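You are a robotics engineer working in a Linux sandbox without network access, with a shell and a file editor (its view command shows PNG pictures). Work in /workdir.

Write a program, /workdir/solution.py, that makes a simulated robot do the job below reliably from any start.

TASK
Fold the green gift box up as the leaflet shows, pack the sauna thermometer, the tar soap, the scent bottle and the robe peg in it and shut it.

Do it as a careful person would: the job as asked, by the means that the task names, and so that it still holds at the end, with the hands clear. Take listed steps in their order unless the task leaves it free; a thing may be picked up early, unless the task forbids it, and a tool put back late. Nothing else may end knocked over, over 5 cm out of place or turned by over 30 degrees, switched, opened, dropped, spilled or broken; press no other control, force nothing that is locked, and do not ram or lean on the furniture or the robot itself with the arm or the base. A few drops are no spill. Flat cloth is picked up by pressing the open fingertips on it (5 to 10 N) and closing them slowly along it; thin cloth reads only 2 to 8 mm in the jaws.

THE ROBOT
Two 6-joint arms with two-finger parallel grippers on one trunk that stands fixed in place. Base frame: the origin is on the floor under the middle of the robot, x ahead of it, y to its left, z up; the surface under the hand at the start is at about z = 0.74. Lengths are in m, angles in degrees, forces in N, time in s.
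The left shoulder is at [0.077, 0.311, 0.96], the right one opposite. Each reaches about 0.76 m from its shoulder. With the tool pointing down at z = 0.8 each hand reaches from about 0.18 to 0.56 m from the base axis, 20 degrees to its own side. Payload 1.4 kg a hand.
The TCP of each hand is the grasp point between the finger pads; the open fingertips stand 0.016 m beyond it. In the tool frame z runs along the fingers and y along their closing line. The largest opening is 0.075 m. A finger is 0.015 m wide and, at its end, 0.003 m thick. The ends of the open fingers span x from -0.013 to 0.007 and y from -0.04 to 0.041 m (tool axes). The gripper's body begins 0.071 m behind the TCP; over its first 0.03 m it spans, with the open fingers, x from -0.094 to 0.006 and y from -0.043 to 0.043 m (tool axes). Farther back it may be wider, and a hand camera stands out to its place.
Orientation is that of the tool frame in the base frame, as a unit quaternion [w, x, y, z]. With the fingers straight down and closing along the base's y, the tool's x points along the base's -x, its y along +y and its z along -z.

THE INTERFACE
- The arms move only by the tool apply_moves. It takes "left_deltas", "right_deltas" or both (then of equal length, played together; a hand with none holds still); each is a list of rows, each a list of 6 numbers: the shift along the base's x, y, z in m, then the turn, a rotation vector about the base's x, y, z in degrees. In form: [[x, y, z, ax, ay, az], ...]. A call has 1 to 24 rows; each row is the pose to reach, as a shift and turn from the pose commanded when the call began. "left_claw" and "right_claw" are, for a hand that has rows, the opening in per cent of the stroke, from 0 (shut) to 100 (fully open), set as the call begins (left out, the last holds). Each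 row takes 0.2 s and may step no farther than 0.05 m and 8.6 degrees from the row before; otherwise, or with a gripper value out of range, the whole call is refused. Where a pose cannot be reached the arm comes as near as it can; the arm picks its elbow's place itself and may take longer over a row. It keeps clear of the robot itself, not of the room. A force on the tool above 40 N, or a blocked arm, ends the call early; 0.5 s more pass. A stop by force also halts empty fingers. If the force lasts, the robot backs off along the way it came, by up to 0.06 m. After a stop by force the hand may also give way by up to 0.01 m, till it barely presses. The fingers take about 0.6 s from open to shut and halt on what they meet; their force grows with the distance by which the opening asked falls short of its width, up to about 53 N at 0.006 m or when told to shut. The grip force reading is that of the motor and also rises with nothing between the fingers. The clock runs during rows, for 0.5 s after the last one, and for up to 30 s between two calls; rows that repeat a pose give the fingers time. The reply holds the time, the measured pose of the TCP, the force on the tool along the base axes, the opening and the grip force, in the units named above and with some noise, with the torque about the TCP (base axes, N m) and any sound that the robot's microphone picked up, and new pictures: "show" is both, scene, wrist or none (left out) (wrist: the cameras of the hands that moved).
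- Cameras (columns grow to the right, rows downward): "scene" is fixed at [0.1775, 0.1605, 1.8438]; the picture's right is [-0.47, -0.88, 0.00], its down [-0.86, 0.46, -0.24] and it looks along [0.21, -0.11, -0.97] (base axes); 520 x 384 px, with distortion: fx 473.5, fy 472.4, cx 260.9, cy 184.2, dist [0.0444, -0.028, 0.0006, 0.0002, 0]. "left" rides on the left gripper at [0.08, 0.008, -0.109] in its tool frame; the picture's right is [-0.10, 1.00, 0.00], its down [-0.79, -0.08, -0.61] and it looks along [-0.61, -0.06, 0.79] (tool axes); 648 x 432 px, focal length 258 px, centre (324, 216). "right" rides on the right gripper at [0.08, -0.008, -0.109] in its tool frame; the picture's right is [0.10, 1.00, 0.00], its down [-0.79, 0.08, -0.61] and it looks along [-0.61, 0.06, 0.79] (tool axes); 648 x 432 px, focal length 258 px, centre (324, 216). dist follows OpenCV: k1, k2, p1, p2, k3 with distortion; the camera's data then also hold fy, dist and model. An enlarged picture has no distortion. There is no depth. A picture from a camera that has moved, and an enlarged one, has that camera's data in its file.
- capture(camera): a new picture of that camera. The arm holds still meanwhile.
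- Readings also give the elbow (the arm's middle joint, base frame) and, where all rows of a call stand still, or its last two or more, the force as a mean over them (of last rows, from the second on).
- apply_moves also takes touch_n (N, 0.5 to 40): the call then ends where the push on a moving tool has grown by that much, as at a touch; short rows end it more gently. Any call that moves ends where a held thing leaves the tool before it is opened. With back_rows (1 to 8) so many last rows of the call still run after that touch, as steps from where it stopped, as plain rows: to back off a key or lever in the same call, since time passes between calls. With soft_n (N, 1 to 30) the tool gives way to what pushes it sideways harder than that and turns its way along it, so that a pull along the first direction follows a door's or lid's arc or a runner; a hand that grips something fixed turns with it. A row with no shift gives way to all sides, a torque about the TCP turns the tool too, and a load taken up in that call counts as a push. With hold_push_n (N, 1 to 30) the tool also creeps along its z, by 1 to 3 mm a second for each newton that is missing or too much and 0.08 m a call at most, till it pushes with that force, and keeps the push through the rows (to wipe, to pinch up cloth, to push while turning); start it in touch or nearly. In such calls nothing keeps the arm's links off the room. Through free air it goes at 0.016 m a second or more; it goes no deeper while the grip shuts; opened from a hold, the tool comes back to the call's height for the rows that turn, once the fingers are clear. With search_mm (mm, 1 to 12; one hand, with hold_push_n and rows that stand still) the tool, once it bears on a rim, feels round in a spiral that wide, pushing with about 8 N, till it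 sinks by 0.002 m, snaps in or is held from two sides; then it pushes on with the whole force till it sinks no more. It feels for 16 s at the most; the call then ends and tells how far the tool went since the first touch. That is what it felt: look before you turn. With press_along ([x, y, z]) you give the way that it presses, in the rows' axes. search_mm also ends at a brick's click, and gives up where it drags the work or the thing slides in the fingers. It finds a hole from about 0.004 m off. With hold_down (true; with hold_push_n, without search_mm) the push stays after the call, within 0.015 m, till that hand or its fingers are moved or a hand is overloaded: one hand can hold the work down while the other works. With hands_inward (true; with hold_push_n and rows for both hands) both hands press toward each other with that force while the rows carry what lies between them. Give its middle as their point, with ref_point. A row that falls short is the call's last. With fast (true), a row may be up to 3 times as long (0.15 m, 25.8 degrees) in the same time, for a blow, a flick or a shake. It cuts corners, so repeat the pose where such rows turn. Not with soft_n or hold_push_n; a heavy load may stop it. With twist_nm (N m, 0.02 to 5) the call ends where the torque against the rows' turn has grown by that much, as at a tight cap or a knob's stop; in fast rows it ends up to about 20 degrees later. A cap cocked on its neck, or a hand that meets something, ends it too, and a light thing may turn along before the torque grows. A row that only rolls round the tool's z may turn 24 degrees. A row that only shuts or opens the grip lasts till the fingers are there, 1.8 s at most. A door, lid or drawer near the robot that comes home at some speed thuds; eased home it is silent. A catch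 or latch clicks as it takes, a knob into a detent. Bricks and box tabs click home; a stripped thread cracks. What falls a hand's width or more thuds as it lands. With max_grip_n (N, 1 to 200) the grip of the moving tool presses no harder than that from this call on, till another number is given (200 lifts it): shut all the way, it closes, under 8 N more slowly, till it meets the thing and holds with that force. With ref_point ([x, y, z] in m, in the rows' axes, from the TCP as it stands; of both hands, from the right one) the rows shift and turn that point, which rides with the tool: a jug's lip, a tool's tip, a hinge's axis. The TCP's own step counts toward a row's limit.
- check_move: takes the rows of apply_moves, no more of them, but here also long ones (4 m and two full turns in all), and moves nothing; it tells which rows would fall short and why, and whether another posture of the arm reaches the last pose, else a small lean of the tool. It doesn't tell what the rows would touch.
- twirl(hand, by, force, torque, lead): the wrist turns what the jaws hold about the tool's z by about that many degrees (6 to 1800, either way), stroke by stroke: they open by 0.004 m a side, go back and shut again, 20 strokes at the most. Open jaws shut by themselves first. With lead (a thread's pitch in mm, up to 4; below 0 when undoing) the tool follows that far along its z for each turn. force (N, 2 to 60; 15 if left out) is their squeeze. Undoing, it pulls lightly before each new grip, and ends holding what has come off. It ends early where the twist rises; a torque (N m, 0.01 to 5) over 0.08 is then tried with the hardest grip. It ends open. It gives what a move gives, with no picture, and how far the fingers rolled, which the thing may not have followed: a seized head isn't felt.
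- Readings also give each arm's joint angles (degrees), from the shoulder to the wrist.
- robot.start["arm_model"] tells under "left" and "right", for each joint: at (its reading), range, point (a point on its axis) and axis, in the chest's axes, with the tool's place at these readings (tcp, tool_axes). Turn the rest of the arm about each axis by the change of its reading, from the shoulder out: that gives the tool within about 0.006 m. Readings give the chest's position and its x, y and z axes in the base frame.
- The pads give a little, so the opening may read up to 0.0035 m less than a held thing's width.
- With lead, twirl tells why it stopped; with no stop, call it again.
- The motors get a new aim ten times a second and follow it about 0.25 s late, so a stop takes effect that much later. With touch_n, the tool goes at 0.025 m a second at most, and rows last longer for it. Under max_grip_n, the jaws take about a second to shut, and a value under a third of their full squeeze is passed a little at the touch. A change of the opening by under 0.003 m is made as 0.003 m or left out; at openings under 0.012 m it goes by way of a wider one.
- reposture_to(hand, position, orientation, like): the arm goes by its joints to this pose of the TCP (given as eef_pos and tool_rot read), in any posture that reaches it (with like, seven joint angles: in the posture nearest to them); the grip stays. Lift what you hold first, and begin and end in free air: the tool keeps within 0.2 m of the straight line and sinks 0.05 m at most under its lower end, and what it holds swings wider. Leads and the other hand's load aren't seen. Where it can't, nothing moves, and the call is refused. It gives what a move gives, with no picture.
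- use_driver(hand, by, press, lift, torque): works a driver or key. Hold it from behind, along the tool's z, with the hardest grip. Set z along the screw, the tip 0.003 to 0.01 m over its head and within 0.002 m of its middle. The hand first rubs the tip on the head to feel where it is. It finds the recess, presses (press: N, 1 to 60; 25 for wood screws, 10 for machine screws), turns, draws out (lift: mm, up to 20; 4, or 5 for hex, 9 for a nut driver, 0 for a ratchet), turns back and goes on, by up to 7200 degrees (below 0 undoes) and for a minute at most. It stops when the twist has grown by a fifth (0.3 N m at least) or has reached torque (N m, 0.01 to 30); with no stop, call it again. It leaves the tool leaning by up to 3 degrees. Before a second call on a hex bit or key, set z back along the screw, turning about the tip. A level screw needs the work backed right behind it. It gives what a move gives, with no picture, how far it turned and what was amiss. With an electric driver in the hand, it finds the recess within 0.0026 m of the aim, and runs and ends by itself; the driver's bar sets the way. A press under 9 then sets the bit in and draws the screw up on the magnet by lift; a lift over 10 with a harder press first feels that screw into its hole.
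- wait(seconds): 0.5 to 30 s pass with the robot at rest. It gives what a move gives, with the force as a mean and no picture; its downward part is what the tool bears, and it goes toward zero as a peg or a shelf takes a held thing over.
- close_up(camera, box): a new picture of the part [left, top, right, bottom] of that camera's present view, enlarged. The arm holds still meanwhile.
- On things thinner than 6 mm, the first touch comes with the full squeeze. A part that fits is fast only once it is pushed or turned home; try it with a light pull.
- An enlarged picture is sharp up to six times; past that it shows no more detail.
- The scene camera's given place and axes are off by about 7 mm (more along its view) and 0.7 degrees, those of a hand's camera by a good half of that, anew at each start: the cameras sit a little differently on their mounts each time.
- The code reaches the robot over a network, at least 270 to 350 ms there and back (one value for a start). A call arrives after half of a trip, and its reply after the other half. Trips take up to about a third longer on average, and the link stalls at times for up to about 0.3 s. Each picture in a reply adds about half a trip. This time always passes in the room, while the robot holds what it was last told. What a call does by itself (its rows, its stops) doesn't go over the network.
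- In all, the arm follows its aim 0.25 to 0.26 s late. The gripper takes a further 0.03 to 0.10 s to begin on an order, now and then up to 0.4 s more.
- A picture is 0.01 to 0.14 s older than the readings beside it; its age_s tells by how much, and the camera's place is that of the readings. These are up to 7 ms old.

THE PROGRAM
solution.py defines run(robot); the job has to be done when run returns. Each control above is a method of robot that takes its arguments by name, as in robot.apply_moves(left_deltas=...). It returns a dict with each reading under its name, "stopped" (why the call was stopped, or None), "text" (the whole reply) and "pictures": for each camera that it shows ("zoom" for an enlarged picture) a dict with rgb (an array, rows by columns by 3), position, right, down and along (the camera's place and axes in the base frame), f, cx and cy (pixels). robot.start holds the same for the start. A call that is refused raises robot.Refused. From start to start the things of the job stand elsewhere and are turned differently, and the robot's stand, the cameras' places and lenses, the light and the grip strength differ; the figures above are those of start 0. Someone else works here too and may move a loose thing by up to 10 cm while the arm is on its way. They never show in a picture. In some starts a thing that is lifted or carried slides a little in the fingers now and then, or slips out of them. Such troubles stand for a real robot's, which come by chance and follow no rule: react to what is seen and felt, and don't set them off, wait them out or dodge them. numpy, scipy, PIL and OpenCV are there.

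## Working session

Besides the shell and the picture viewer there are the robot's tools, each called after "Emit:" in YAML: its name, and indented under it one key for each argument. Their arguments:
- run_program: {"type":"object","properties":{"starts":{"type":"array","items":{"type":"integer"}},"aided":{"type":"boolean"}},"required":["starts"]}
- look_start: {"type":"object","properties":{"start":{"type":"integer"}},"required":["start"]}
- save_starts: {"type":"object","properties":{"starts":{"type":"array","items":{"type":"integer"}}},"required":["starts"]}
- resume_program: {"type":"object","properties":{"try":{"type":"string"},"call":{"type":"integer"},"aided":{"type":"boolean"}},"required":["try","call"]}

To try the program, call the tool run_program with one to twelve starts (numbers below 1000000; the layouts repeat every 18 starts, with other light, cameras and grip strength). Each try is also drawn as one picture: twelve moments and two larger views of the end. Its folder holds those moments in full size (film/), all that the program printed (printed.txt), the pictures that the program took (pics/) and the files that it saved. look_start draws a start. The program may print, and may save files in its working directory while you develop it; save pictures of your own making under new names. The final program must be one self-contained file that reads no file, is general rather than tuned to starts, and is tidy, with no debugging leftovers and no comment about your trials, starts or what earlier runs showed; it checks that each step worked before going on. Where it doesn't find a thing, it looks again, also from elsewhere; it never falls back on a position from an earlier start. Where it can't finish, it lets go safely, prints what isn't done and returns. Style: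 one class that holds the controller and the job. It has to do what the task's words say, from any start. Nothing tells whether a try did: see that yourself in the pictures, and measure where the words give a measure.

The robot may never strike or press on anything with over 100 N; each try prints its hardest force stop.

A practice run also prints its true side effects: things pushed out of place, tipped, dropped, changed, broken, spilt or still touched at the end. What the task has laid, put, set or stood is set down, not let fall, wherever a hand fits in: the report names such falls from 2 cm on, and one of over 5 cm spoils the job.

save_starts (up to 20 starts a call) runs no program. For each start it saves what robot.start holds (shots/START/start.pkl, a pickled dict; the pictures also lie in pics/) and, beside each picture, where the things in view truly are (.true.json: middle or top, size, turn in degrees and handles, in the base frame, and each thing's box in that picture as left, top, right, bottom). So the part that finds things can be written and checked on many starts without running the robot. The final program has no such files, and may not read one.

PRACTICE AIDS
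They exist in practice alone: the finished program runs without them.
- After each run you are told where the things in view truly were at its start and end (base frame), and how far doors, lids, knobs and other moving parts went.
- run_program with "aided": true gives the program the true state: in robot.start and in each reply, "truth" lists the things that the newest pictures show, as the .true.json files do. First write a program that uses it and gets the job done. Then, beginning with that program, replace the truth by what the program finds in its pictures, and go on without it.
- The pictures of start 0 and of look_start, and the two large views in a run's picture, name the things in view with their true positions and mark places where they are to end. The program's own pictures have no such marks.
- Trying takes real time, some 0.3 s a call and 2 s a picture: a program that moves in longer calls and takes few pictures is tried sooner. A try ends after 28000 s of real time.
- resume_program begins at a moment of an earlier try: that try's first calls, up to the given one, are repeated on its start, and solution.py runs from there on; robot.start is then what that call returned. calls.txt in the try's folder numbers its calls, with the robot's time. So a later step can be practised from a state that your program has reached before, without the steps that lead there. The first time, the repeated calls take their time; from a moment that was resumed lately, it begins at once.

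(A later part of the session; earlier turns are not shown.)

```bash
cd /workdir; wc -l dev/*.py solution.py; cat solution.py
```

```text
  109 dev/boxmodel.py
   16 dev/cal1.py
   34 dev/cal2.py
   11 dev/cal3.py
   28 dev/cal4.py
  119 dev/core.py
  187 dev/ctl.py
  312 dev/ex.py
   36 dev/fitcoll.py
   34 dev/fold1.py
   41 dev/search.py
   39 dev/shape.py
   23 dev/tips.py
   31 dev/x1.py
   33 dev/x_cal.py
   15 solution.py
 1068 total
import sys; sys.path.insert(0,'/workdir/dev')
from ex import *
def run(robot):
    C=begin(robot,'052_start0/near'); L,R=C.L,C.R
    hold(C,R,btool(C,[0,185,3],0),n=15)
    ear(C,L,'fearL',f=.7,tilt=15,tw=-10,wait=2,end=170)
    ear(C,L,'fearR',f=.7,wait=2,end=170)
    unhold(C,R); park(C,L,R); look(C); mark(C,'fears')
    hold(C,L,btool(C,[0,-160,3],-90,20,-90),n=15)
    ear(C,R,'bearL',f=.7,tilt=15,tw=25,wait=2,end=170)
    ear(C,R,'bearR',f=.7,wait=2,end=170); mark(C,'bears')
    nudge(C,R,'sideR',50,70)
    nudge(C,R,'sideL',50,70,20,70)
    unhold(C,L); park(C,L,R); look(C); mark(C,'ears')
    nip(C,L,'top',.022,1,wait=0); park(C,L); look(C); mark(C,'lift')
```

```bash
cd /workdir; cat dev/ex.py
```

```text
from fold1 import *
class Count:
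    def __init__(s,robot,n=0): s._r=robot; s.n=n; s.start=robot.start; s.Refused=robot.Refused
    def __getattr__(s,k):
        f=getattr(s._r,k)
        def g(**a): s.n+=1; return f(**a)
        return g
def begin(robot,src=None):
    C=Ctl(Count(robot),'0'); C.scene=pickle.load(open('/workdir/shots/0/start.pkl','rb'))['pictures']['scene']
    if src:
        d=pickle.load(open(f'/workdir/runs/{src}.pkl','rb')); C.robot.n=d['n']; C.truth=d['truth']; C.B=d['B']; C.note(robot.start)
        for h in C.hands.values(): h.cmd,h.q,h.F,h.lean=d[h.name]
    return C
def mark(C,tag):
    pickle.dump({'n':C.robot.n,'truth':C.truth,'B':C.B,**{h.name:(h.cmd,h.q,h.F,h.lean) for h in C.hands.values()}},open(f'{tag}.pkl','wb'))
    print('MARK',tag,C.robot.n,C.state())
def up(T,z): return pose(p=[0,0,z])@T
def park(C,*hs):
    W={}
    for h in hs:
        for z in (.88,.85,.83,.81,0):
            W[h.name]=up(h.goal,max(0,z-h.goal[2,3]))
            if h.solve(W[h.name])[1]: break
    C.go(**W)
    C.go(**{h.name:tool([.3,.42 if h is C.L else -.42,.93]) for h in hs},joint='home')
def look(C,P=None,half=110):
    C.zoom(apply(C.B,[0,0,0] if P is None else P),half); C.B=C.tbox()
def drag(C,x,y,yaw,pl=(0,-.10),pr=(0,.2),n=4):
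    B0=C.tbox(); y0=np.degrees(np.arctan2(B0[1,0],B0[0,0])); dy=(yaw-y0+180)%360-180
    def at(k,h):
        B=pose(rot(Z,y0+dy*k),B0[:3,3]*(1-k)+k*np.array([x,y,.74]))
        return tool(apply(B,[*(pl if h is C.L else pr),.003]),(-35 if h is C.L else 35)+dy*(k-.5))
    C.go(left=up(at(0,C.L),.05),right=up(at(0,C.R),.05),left_claw=0,right_claw=0,joint='home')
    C.go(**{h.name:[at(0,h),(at(0,h),[0,0,-n])] for h in (C.L,C.R)},step=.015)
    def F(h): d=at(1,h)[:3,3]-at(0,h)[:3,3]; return unit(d)*n*.35+[0,0,-n]
    C.go(**{h.name:[(at(k,h),F(h)) for k in (.5,1)]+[(at(1,h),[0,0,-n])] for h in (C.L,C.R)},step=.01)
    print('drag err',[(h.tip[:3,3]-at(1,h)[:3,3]).round(4) for h in (C.L,C.R)])
    C.go(**{h.name:[at(1,h),up(at(1,h),.05)] for h in (C.L,C.R)},step=.015); look(C); print(C.state())
def fold(C,h,key,at,sg,G=17,n=27,final=.025):
    K=Crease(C,h,key,at,sg); a=.018
    C.move(h,K.T(a,.07,3,.07),claw=93,joint='home'); look(C,apply(inv(C.B),K.P(0)),70)
    for i in range(9):
        th=K.ang()
        if th>56: break
        a=min(.035,.066-K.L*np.cos(np.radians(th))) if th>5 else .018
        K.land(a,n)
        if th<5:
            K.go(a,h.width,1,n,1,.2,max_grip_n=G)
            t=-30; K.go(a,h.width-.002,t,n,0,.4,turn=4); K.rep('tilt')
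        else:
            for t in (-14,-28,-42):
                K.go(a,h.width-.003,t,n,0,.3,turn=4,max_grip_n=10); K.rep('tilt')
                if h.width<.026: break
        K.release(a,t)
    a=K.L+.004; K.refresh()
    C.move(h,[K.T(a,.075,3,.008),(K.T(a,.075,-5),*K.W(a,22)),(K.T(a,.075,-22),*K.W(a,22))],step=.012,dF=6); K.rep('lean')
    for w in (.05,.035,final):
        K.go(a,w,-30,22,0,.2,claw=w/.00075,max_grip_n=16,hold=2); K.rep(f'w {w}')
    K.release(a,-30)
    C.move(h,K.T(a,.075,0,.07))
def btool(C,p,yaw=0,tilt=0,toward=0):
    """tool pose given in the canonical frame (box yaw 180); p in box mm"""
    a=np.degrees(np.arctan2(-C.B[1,0],-C.B[0,0]))
    return tool(apply(C.B,np.array(p)/1000),yaw+a,tilt,toward+a)
def angs(C): return {v:C.truth[k]['now'] for k,v in NAMES.items() if k in C.truth}
def bvec(C,v): return C.B[:3,:3]@np.array(v,float)
def hold(C,h,T,n=22,claw=100):
    C.move(h,up(T,.07),claw=claw,joint='home',max_grip_n=200)
    C.move(h,[up(T,.005),T,(T,[0,0,-n])],step=.02,dF=6)
def unhold(C,h):
    T=h.goal; C.move(h,[T,up(T,.08)],step=.025,dF=8)
def ear(C,h,key,f=1,r=.038,hg=.032,end=175,yaw=None,tilt=0,tw=0,wait=0):
    par,pv,ax,_=PANELS[key]; sx=1 if key[-1]=='R' else -1; sy=np.sign(pv[1])
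    S=C.B@frames(angs(C))[par]
    if yaw is None: yaw=50 if sy<0 else -50
    def at(phi,e=.006):
        E=S@about(pv,ax,phi); p=apply(E,[sx*(.1015+hg),pv[1]+sy*r,-e])
        return btool(C,apply(inv(C.B),p)*1000,yaw,tilt,tw),E[:3,2]
    p0=min(0,angs(C)[key]); T0=at(p0,.018)[0]
    C.move(h,up(T0,.04),claw=0,joint='home')
    C.move(h,[T0]+[at(p)[0] for p in np.linspace(p0,0,4)],step=.015)
    for part in ((15,30,45,60,75,90),(105,120,135,150),(165,end)):
        C.move(h,[(at(p)[0],at(p)[1]*f) for p in part],step=.012)
        print(key,part[-1],'err',((h.tip[:3,3]-h.goal[:3,3])@C.B[:3,:3]*1000).round(0),angs(C)[key],angs(C)[par],g_(C))
    waits(C,wait); C.move(h,[at(140)[0],up(at(130)[0],.04)],step=.015)
    print(C.state())
_cx=np.load('/workdir/dev/coll.npy')
def gap(C,ql,qr):
    S=_cx[:-4].reshape(-1,4); P=[]
    for h,q in ((C.L,ql),(C.R,qr)):
        T,J,_=h.kin.fk(q,True); P.append(np.r_[apply(T@TIP,S[:,:3]),[J[4],J[3],J[3]*.75+J[2]*.25,J[3]*.5+J[2]*.5]])
    r=np.r_[S[:,3],_cx[-4:]]
    return (np.linalg.norm(P[0][:,None]-P[1][None],axis=-1)-r[:,None]-r[None]).min()
def cq(h): return h.q+h.give(h.q,h.F)
def g_(C): return f'gap {gap(C,cq(C.L),cq(C.R))*1000:.0f}'
def A(C,*ks): a=angs(C); return ' '.join(f'{k}={a[k]:.0f}' for k in ks)
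def err(C,h,K): 
    e=(h.tip[:3,3]-h.goal[:3,3])@K.K[:3,:3]*1000; return f'e {e[0]:.0f},{e[2]:.0f}'
def roll(C,L,R):
    K=Crease(C,L,'front',.02,1); B0=C.box()[:3,3]
    H=btool(C,[0,45,3],0,28,90); hold(C,R,H,n=24,claw=0)
    def P(u,z,w,t,fu=0,fz=0): T=K.T(-u/1000,w/1000,t,z/1000); return (T,K.V(fu,fz),K.P(u/1000,z/1000))
    def step(way,**kw):
        r=C.move(L,way,step=.012,**kw)
        print(err(C,L,K),A(C,'front','top','inner','sideL','sideR','fearL','fearR'),'w',round(L.width*1000),'F',(L.force@K.K[:3,:3])[[0,2]].round(),'box',((C.box()[:3,3]-B0)*1000).round(),g_(C))
    C.move(L,P(115,60,0,20)[0],claw=0,joint='home'); look(C)
    step([P(115,6,0,20),P(104,6,0,20),P(102,6,0,20,-4,1)])
    def arc(th,r,f): a=np.radians(th+6); return P(r*np.cos(a)+3.5,r*np.sin(a)-6,0,20,-f,3*np.cos(a))
    step([arc(t,99,5) for t in (5,10,20)])
    step([arc(t,97,5) for t in (30,40,50)])
    step([arc(t,92,5) for t in (60,70,80)])
    def top(th,w,t,f=6,r=38): a=np.radians(th); return P(-3-r*np.sin(a),51+r*np.cos(a),w,t,-f*np.cos(a),-f*np.sin(a))
    step([top(15,0,20),top(30,0,20)])
    step([top(50,0,15),top(70,0,10)])
    step([top(90,0,10)])
    return K,P,step,top
def fold2(C,h,key,at,sg,a=.017,n=26,wait=20,press=22,first=False):
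    K=Crease(C,h,key,at,sg); L=K.L
    C.move(h,K.T(a,.07,-8,.07),claw=93,joint='home',max_grip_n=200); look(C,apply(inv(C.B),K.P(0)),70)
    K.land(a,n); w0=min(.075,h.width+.007); a=h.width-L if False else a
    K.go(a,h.width,1,n,1,.2,max_grip_n=17)
    K.go(a,h.width-.004,-30,n,0,.4,turn=4); K.rep('lift')
    if first: K.release(a,-30); return K
    m=17
    for th,rolls in ((16,((-14,.003),(-28,.011),(-42,.021))),(28,((-14,.007),(-30,.02),(-36,.034)))):
        C.move(h,[(K.T(a,w0,t),*K.W(a,m)) for t in (-18,1)],claw=w0/.00075,max_grip_n=200,turn=6,dF=5)
        w=a+L*np.cos(np.radians(th))
        K.go(a,w,1,m,claw=.022/.00075,max_grip_n=7,hold=2); K.rep('regrip'); w=h.width
        C.move(h,[(K.T(a,w-d,t),*K.W(a,m,0,.25)) for t,d in rolls],turn=4,max_grip_n=10); K.rep('roll')
    K.release(a,-36)
    a=L+.004
    C.move(h,[K.T(.017,.075,0,.012),K.T(a,.075,0,.012),(K.T(a,.075,-5),*K.W(a,m)),(K.T(a,.075,-22),*K.W(a,m))],step=.012,dF=6); K.rep('lean')
    for w,t in ((.05,-30),(.032,-33),(.02,-35)):
        K.go(a,w,t,m,0,.2,claw=w/.00075,max_grip_n=12,hold=1); K.rep(f'w {w}')
    w=h.width+.0035
    C.move(h,(K.T(a,w,-12,.006),K.V(0,-press),K.P(-a+w,.01)),claw=w/.00075,max_grip_n=200,hold=1,turn=4); K.rep('press')
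    C.note(C.robot.wait(seconds=wait))
    C.move(h,[K.T(a,w,-5,.02),K.T(a-.01,w,0,L*.9),K.T(.03,w,0,L+.02),K.T(.03,w,0,.08)],step=.012,dF=6); K.rep('free')
    return K
def slide(C,h,x,y,yaw,at=(0,0),tyaw=0,n=10):
    B0=C.tbox(); B1=pose(rot(Z,yaw),[x,y,.74]); a0=np.degrees(np.arctan2(-B0[1,0],-B0[0,0]))
    T0=tool(apply(B0,[*at,.003]),a0+tyaw); T1=B1@inv(B0)@T0
    C.move(h,up(T0,.07),claw=100,joint='home',max_grip_n=200); C.move(h,[up(T0,.004),(T0,[0,0,-n])],step=.02,dF=5)
    G=h.tip; D=B1@inv(B0); want=D@G; T=T1
    for i in range(3):
        C.move(h,(T,[0,0,-n]),step=.012,turn=3)
        e=want[:3,3]-h.tip[:3,3]; e[2]=0; w=np.degrees(rotvec(want[:3,:3]@h.tip[:3,:3].T))[2]
        print('slide err',(e*1000).round(),round(w,1))
        if np.linalg.norm(e)<.003 and abs(w)<1: break
        T=pose(p=e)@about(T[:3,3],Z,w)@T
    C.move(h,[(T1,[0,0,-n]),T1,up(T1,.07)],step=.02,dF=5); look(C); print(C.state())
def fold3(C,h,key,at,sg,goal=90,wait=15,first=False):
    K=Crease(C,h,key,at,sg); L=K.L
    C.move(h,K.T(.02,.075,-8,.07),claw=100,joint='home',max_grip_n=200)
    for i in range(9):
        look(C,apply(inv(C.B),K.P(0)),70); K.refresh(); th=K.ang()
        if first and th>6 or th>goal: return
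        e=L*np.cos(np.radians(th)); a=min(L+.01,.069-e); n=25
        if th<5: a=min(a,.02)
        if a>L-.006: n=20
        C.move(h,[K.T(a,.075,-4,.05),K.T(a,.075,3,.008),K.T(a,.075,3),(K.T(a,.075,3),*K.W(a,n))],step=.015,dF=6,claw=100)
        if a>L-.006:
            C.move(h,(K.T(a,.075,-18),*K.W(a,n)),turn=5)
            for w,t in ((.05,-30),(.034,-34),(.021,-35)):
                K.go(a,w,t,n,0,.2,claw=w/.00075,max_grip_n=14,hold=1)
            K.rep('swept'); w=h.width
            if a>L+.004:
                t=-22 if L>.045 else -3
                C.move(h,(K.T(a,w,t,.005),K.V(0,-24),K.P(-a+w,.01)),hold=1,turn=4); K.rep('press')
            C.note(C.robot.wait(seconds=wait)); t=-30
        else:
            K.go(a,a+e+.002,3,n,claw=.022/.00075,max_grip_n=7,hold=2); K.rep('grip'); w=h.width
            if th<5:
                t=-22; K.go(a,w,1,n,1,.2,max_grip_n=17); K.go(a,w-.003,t,n,0,.4,turn=4); K.rep('lift')
            else:
                for t in (-15,-42):
                    K.go(a,h.width-(.006 if t>-20 else .012),t,n,0,.2,turn=4,max_grip_n=10); K.rep('roll')
                    if h.width<.036: break
            C.note(C.robot.wait(seconds=4))
        w=min(.075,h.width+.025)
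        C.move(h,[(K.T(a,w,t*.8),*K.W(a,n*.6)),(K.T(a,.075,t*.4),*K.W(a,n*.5)),K.T(a,.075,-5),K.T(a,.075,-5,.07)],max_grip_n=200,claw=100,dF=6,step=.02); K.rep('open')
def shift(C,h,key,at,sg,x,y,yaw):
    K=Crease(C,h,key,at,sg); T=K.T(0,0,0,.024); T1=pose(rot(Z,yaw),[x,y,.74])@inv(C.B)@T
    C.move(h,up(T,.055),claw=50,joint='home',max_grip_n=200); C.move(h,T,step=.02); C.move(h,T,claw=0,max_grip_n=20,hold=2)
    C.move(h,T1,step=.012,turn=3); print('shift err',((h.tip[:3,3]-T1[:3,3])*1000).round(),h.width)
    C.move(h,[T1,T1,up(T1,.055)],claw=50,max_grip_n=200,step=.02); look(C); print(C.state())
def sweep(C,h,key,at,sg,H=10,V=4.5,tilt=0,wait=15,press=20,end=160):
    """outer pad lifts the edge; tilt: lean about the closing line"""
    K=Crease(C,h,key,at,sg); L=K.L; th0=K.ang(); B0=C.box()
    def P(u,z,w,t,fu=0,fz=0):
        T=K.T(0,w,t,0); o=apply(T,[0,sg*w/2,0]); T=pose(p=K.P(u,z)-o)@T
        T=about(K.P(u,z),K.K[:3,0],tilt)@T
        return (T,K.V(fu,fz),K.P(u,z))
    def step(way,**kw):
        C.move(h,way,**{'step':.01,**kw}); B=C.box()
        print(err(C,h,K),f'th {K.ang():.0f} F',(h.force@K.K[:3,:3])[[0,2]].round(),'box',((B[:3,3]-B0[:3,3])*1000).round()[:2],round(np.degrees(rotvec(B[:3,:3]@B0[:3,:3].T)[2])),g_(C))
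    w=.075; e=L*np.cos(np.radians(th0)); dep=min(.012,L*np.sin(np.radians(th0)))
    C.move(h,P(e+.007,.07,w,-3)[0],claw=100,joint='home',max_grip_n=200)
    z0=L*np.sin(np.radians(th0))-dep
    C.move(h,[P(e+.008,z0+.01,w,3),P(e+.007,z0,w,3.5,0,-2 if th0<4 else 0)],step=.015)
    step([P(e,z0,w,3.5,-2,-2 if th0<4 else 0),P(e,z0,w,3.5,-H,-1)])
    def arc(th,H,V,d=0): a=np.radians(th); return P(L*np.cos(a),L*np.sin(a)-dep-d,w,3.5,-H,V)
    step([arc(th0,H,V),arc(th0+8,H,V)],dF=1.5)
    step([arc(t,H*.8,V*.6) for t in (20,30) if t>th0+8] or arc(th0+10,H*.7,V*.5))
    step([arc(45,5,1,.002),arc(60,4,0,.005),arc(80,4,0,.01-dep)])
    r=L-.01
    def face(th,w,t,f): a=np.radians(th); return P(r*np.cos(a)+.0015*np.sin(a),.0015+r*np.sin(a)-.0015*np.cos(a),w,t,-f*np.sin(a),f*np.cos(a))
    step([face(100,.05,0,4),face(120,.03,0,5)],claw=40)
    step([face(135,0,0,6),face(147,0,0,8)],claw=0)
    step([face(end,0,0,press)],hold=1)
    C.note(C.robot.wait(seconds=wait))
    step([face(150,0,0,0),face(120,0,0,0),face(95,0,0,0),P(.02,L+.01,0,0),P(.02,.08,0,0)],step=.015,dF=6)
def waits(C,t):
    while t>0: C.note(C.robot.wait(seconds=min(30,t))); t-=30
def over(C,h,key,at,sg,wait=15,n=16,press=0):
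    K=Crease(C,h,key,at,sg); L=K.L; th=K.ang(); a=min(L+.006,.070-L*np.cos(np.radians(th)))
    C.move(h,K.T(a,.075,-4,.07),claw=100,joint='home',max_grip_n=200)
    C.move(h,[K.T(a,.075,-4,.008),K.T(a,.075,-4),(K.T(a,.075,-8),*K.W(a,n)),(K.T(a,.075,-20),*K.W(a,n))],step=.015,dF=6)
    for w,t in ((.05,-28),(.034,-30),(.021,-30)):
        K.go(a,w,t,n,0,.2,claw=w/.00075,max_grip_n=14,hold=1)
    K.rep('swept')
    w=h.width
    if press:
        C.move(h,(K.T(a,w,-22,.005),K.V(0,-press),K.P(-a+w,.01)),hold=1,turn=4); K.rep('press')
    waits(C,wait); K.rep('waited'); t=-30; w=min(.075,h.width+.025)
    C.move(h,[(K.T(a,w,t*.8),*K.W(a,n*.6)),(K.T(a,.075,t*.4),*K.W(a,n*.5)),K.T(a,.075,-5),K.T(a,.075,-5,.07)],max_grip_n=200,claw=100,dF=6,step=.02); K.rep('open')
import shape
def gp(C):
    b=[shape.body(h.kin,h.state()[0]+h.off,h.width) for h in (C.L,C.R)]
    return f'gap {shape.between(*b)*1000:.0f}'
def sweep2(C,h,o,key,at,sg,lean,Th,N=22,H=10,t0=6,wait=15,press=12,end=150):
    K=Crease(C,h,key,at,sg); L=K.L; th0=K.ang(); B0=C.box()
    def P(u,z,w,t,fu=0,fz=0):
        R=K.K[:3,:3]@rot(X,lean)@rot(Y,t)@np.stack([Y*sg,X*sg,-Z],1)
        T=pose(R,K.P(u,z))@pose(p=[0,-sg*w/2,0])
        return (T,K.V(fu,fz),K.P(u,z))
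    def step(way,**kw):
        hw=[(Th,np.array([0,0,-N])-.4*x[1]*[1,1,0]) for x in way]
        if 'claw' in kw: kw[h.name+'_claw']=kw.pop('claw')
        C.go(**{h.name:way,o.name:hw},**{'step':.01,**kw}); B=C.box()
        tip=apply(inv(K.K)@h.tip,[0,sg*h.width/2,0])*1000
        print(f'tip {tip[0]:.0f},{tip[2]:.1f}',err(C,h,K),f'th {K.ang():.0f} F',(h.force@K.K[:3,:3])[[0,2]].round(),'box',((B[:3,3]-B0[:3,3])*1000).round()[:2],round(np.degrees(rotvec(B[:3,:3]@B0[:3,:3].T)[2])),gp(C))
    w=.075; e=L*np.cos(np.radians(th0)); dep=min(.012,L*np.sin(np.radians(th0))); z0=L*np.sin(np.radians(th0))-dep
    zl=.007*abs(np.sin(np.radians(lean))); z0+=zl
    C.move(h,P(e+.008,.07,w,0)[0],claw=100,joint='home',max_grip_n=200)
    dn=-2 if th0<6 else 0
    step([P(e+.008,z0+.01,w,t0),P(e+.007,z0,w,t0,0,dn)],step=.015)
    step([P(e,z0,w,t0,-2,dn),P(e,z0,w,t0,-H,-1)])
    def arc(th,H,V,d=0): a=np.radians(th); return P(L*np.cos(a),L*np.sin(a)-dep-d+zl,w,t0,-H,V)
    step([arc(th0,H,2)],dF=1.5)
    step([arc(th0,H,4),arc(th0+5,H,4.5)],dF=1.5)
    step([arc(t,H*.7,3) for t in (20,30) if t>th0+8] or [arc(th0+10,H*.7,2)])
    step([arc(45,5,1,.002),arc(60,4,0,.005),arc(80,4,0,.01-dep)])
    r=L-.01
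    def face(th,w,t,f): a=np.radians(th); return P(r*np.cos(a)+.0015*np.sin(a),.0015+r*np.sin(a)-.0015*np.cos(a),w,t,-f*np.sin(a),f*np.cos(a))
    step([face(90,.03,0,4),face(105,.03,0,4),face(120,.03,0,5)],claw=40)
    step([face(135,.03,0,6),face(end,.03,0,press)],hold=1)
    waits(C,wait)
    step([face(140,.03,0,0),face(120,.03,0,0),face(95,.03,0,0),face(75,.03,0,0),P(.02,.08,.03,0)],step=.015,dF=6)
class Sweep(Crease):
    def __init__(s,C,h,o,key,at,sg,lean,Th,N=22,t0=6):
        super().__init__(C,h,key,at,sg); s.o,s.lean,s.Th,s.N,s.t0=o,lean,Th,N,t0; s.B0=C.box(); s.zl=.007*abs(np.sin(np.radians(lean)))
    def pad(s,u,z,w,t,fu=0,fz=0):
        R=s.K[:3,:3]@rot(X,s.lean)@rot(Y,t)@np.stack([Y*s.sg,X*s.sg,-Z],1)
        return (pose(R,s.P(u,z+s.zl))@pose(p=[0,-s.sg*w/2,0]),s.V(fu,fz),s.P(u,z))
    def step(s,way,**kw):
        C,h=s.C,s.h
        hw=[(s.Th,np.array([0,0,-s.N])-.4*x[1]*[1,1,0]) for x in way]
        if 'claw' in kw: kw[h.name+'_claw']=kw.pop('claw')
        C.go(**{h.name:way,s.o.name:hw},**{'step':.01,**kw}); B=C.box()
        tip=apply(inv(s.K)@h.tip,[0,s.sg*h.width/2,0])*1000
        print(f'tip {tip[0]:.0f},{tip[2]:.1f}',err(C,h,s),f'th {s.ang():.0f} F',(h.force@s.K[:3,:3])[[0,2]].round(),'box',((B[:3,3]-s.B0[:3,3])*1000).round()[:2],gp(C))
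    def arc(s,th,Fn,Ft,dep=0):
        c,n=np.cos(np.radians(th)),np.sin(np.radians(th))
        return s.pad(s.L*c,s.L*n-dep,.075,s.t0,-Fn*c-Ft*n,Ft*c-Fn*n)
    def come(s):
        s.C.move(s.h,s.pad(s.L+.008,.07,.075,0)[0],claw=100,joint='home',max_grip_n=200)
    def first(s,Fn=11,Ft=4,top=30):
        L,w,t=s.L,.075,s.t0
        s.step([s.pad(L+.008,.01,w,t),s.pad(L+.007,0,w,t,0,-2),s.pad(L,0,w,t,-3,-2),s.pad(L,0,w,t,-Fn,-1)],step=.015)
        s.step([s.arc(a,Fn,Ft) for a in (0,10,20,top)],dF=1.5,hold=3)
        s.step([s.arc(top*.6,Fn*.6,0),s.arc(8,0,0),s.pad(L+.008,.006,w,t)])
    def rise(s,H=9,Ft=4):
        L,w,t=s.L,.075,s.t0; th0=s.ang(); e=L*np.cos(np.radians(th0)); z=L*np.sin(np.radians(th0)); dep=min(z,.012)
        s.step([s.pad(e+.008,z-dep+.002,w,t),s.pad(e+.007,z-dep,w,t,0,-1),s.pad(e,z-dep,w,t,-3,-1),s.pad(e,z-dep,w,t,-H*.8,-1)],step=.015)
        way=[s.arc(a,Fn,Ft,max(dep,d)) for a,Fn,d in ((15,H,0),(25,H*.8,0),(35,H*.5,.004),(50,H*.3,.008),(65,1,.01),(80,0,.01)) if a>th0+3]
        s.step(way[:2],dF=1.5); s.step(way[2:] or way[-1:])
    def face(s,th,f,w=.03):
        a=np.radians(th); r=s.L-.01
        return s.pad(r*np.cos(a)+.0015*np.sin(a),.0015+r*np.sin(a)-.0015*np.cos(a),w,0,-f*np.sin(a),f*np.cos(a))
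    def over(s,end=154,press=17,wait=8,Ft=3.5):
        s.step([s.face(a,Ft) for a in (90,105,120)],claw=40)
        s.step([s.face(135,Ft+1),s.face(end,press)],hold=1)
        waits(s.C,wait)
        s.step([s.face(a,0) for a in (140,120,95,75)]+[s.pad(.02,.08,.03,0)],step=.015,dF=6)
def nip(C,h,key,at,sg,n=24,G=17,t=-26,wait=4,a=None,lean=0):
    K=Crease(C,h,key,at,sg); K.lean=lean; L=K.L; a=a or .068-L
    C.move(h,K.T(a,.075,-5,.07),claw=100,joint='home',max_grip_n=200)
    C.move(h,[K.T(a,.075,3,.008),K.T(a,.075,3),(K.T(a,.075,3),*K.W(a,n))],step=.015,dF=6)
    K.go(a,a+L+.002,3,n,claw=.022/.00075,max_grip_n=7,hold=2); K.rep('grip'); w=h.width
    K.go(a,w,1,n,1,.2,max_grip_n=G); K.go(a,w-.003,t,n,0,.4,turn=5); K.rep('lift')
    waits(C,wait); K.rep('held')
    w=min(.075,h.width+.025)
    C.move(h,[(K.T(a,w,t*.8),*K.W(a,n*.6)),(K.T(a,.075,t*.4),*K.W(a,n*.5)),K.T(a,.075,-5),K.T(a,.075,-5,.07)],max_grip_n=200,claw=100,dF=6,step=.02); K.rep('open')

def nudge(C,h,key,y,yaw,tilt=0,tw=0,to=97):
    s=1 if key=='sideR' else -1
    def at(u,z): return btool(C,[s*(101.5+u),y,z],yaw,tilt,tw)
    C.move(h,at(25,75),claw=0,joint='home')
    u=6+48*np.cos(np.radians(to))
    C.move(h,[at(25,38),at(12,38),(at(u,38),bvec(C,[-s*1.5,0,0])),(at(u,38),bvec(C,[-s*1.5,0,0]))],step=.01); print('nudge',A(C,key),gp(C))
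    C.move(h,[at(20,38),at(20,75)],step=.015); print(C.state())
```

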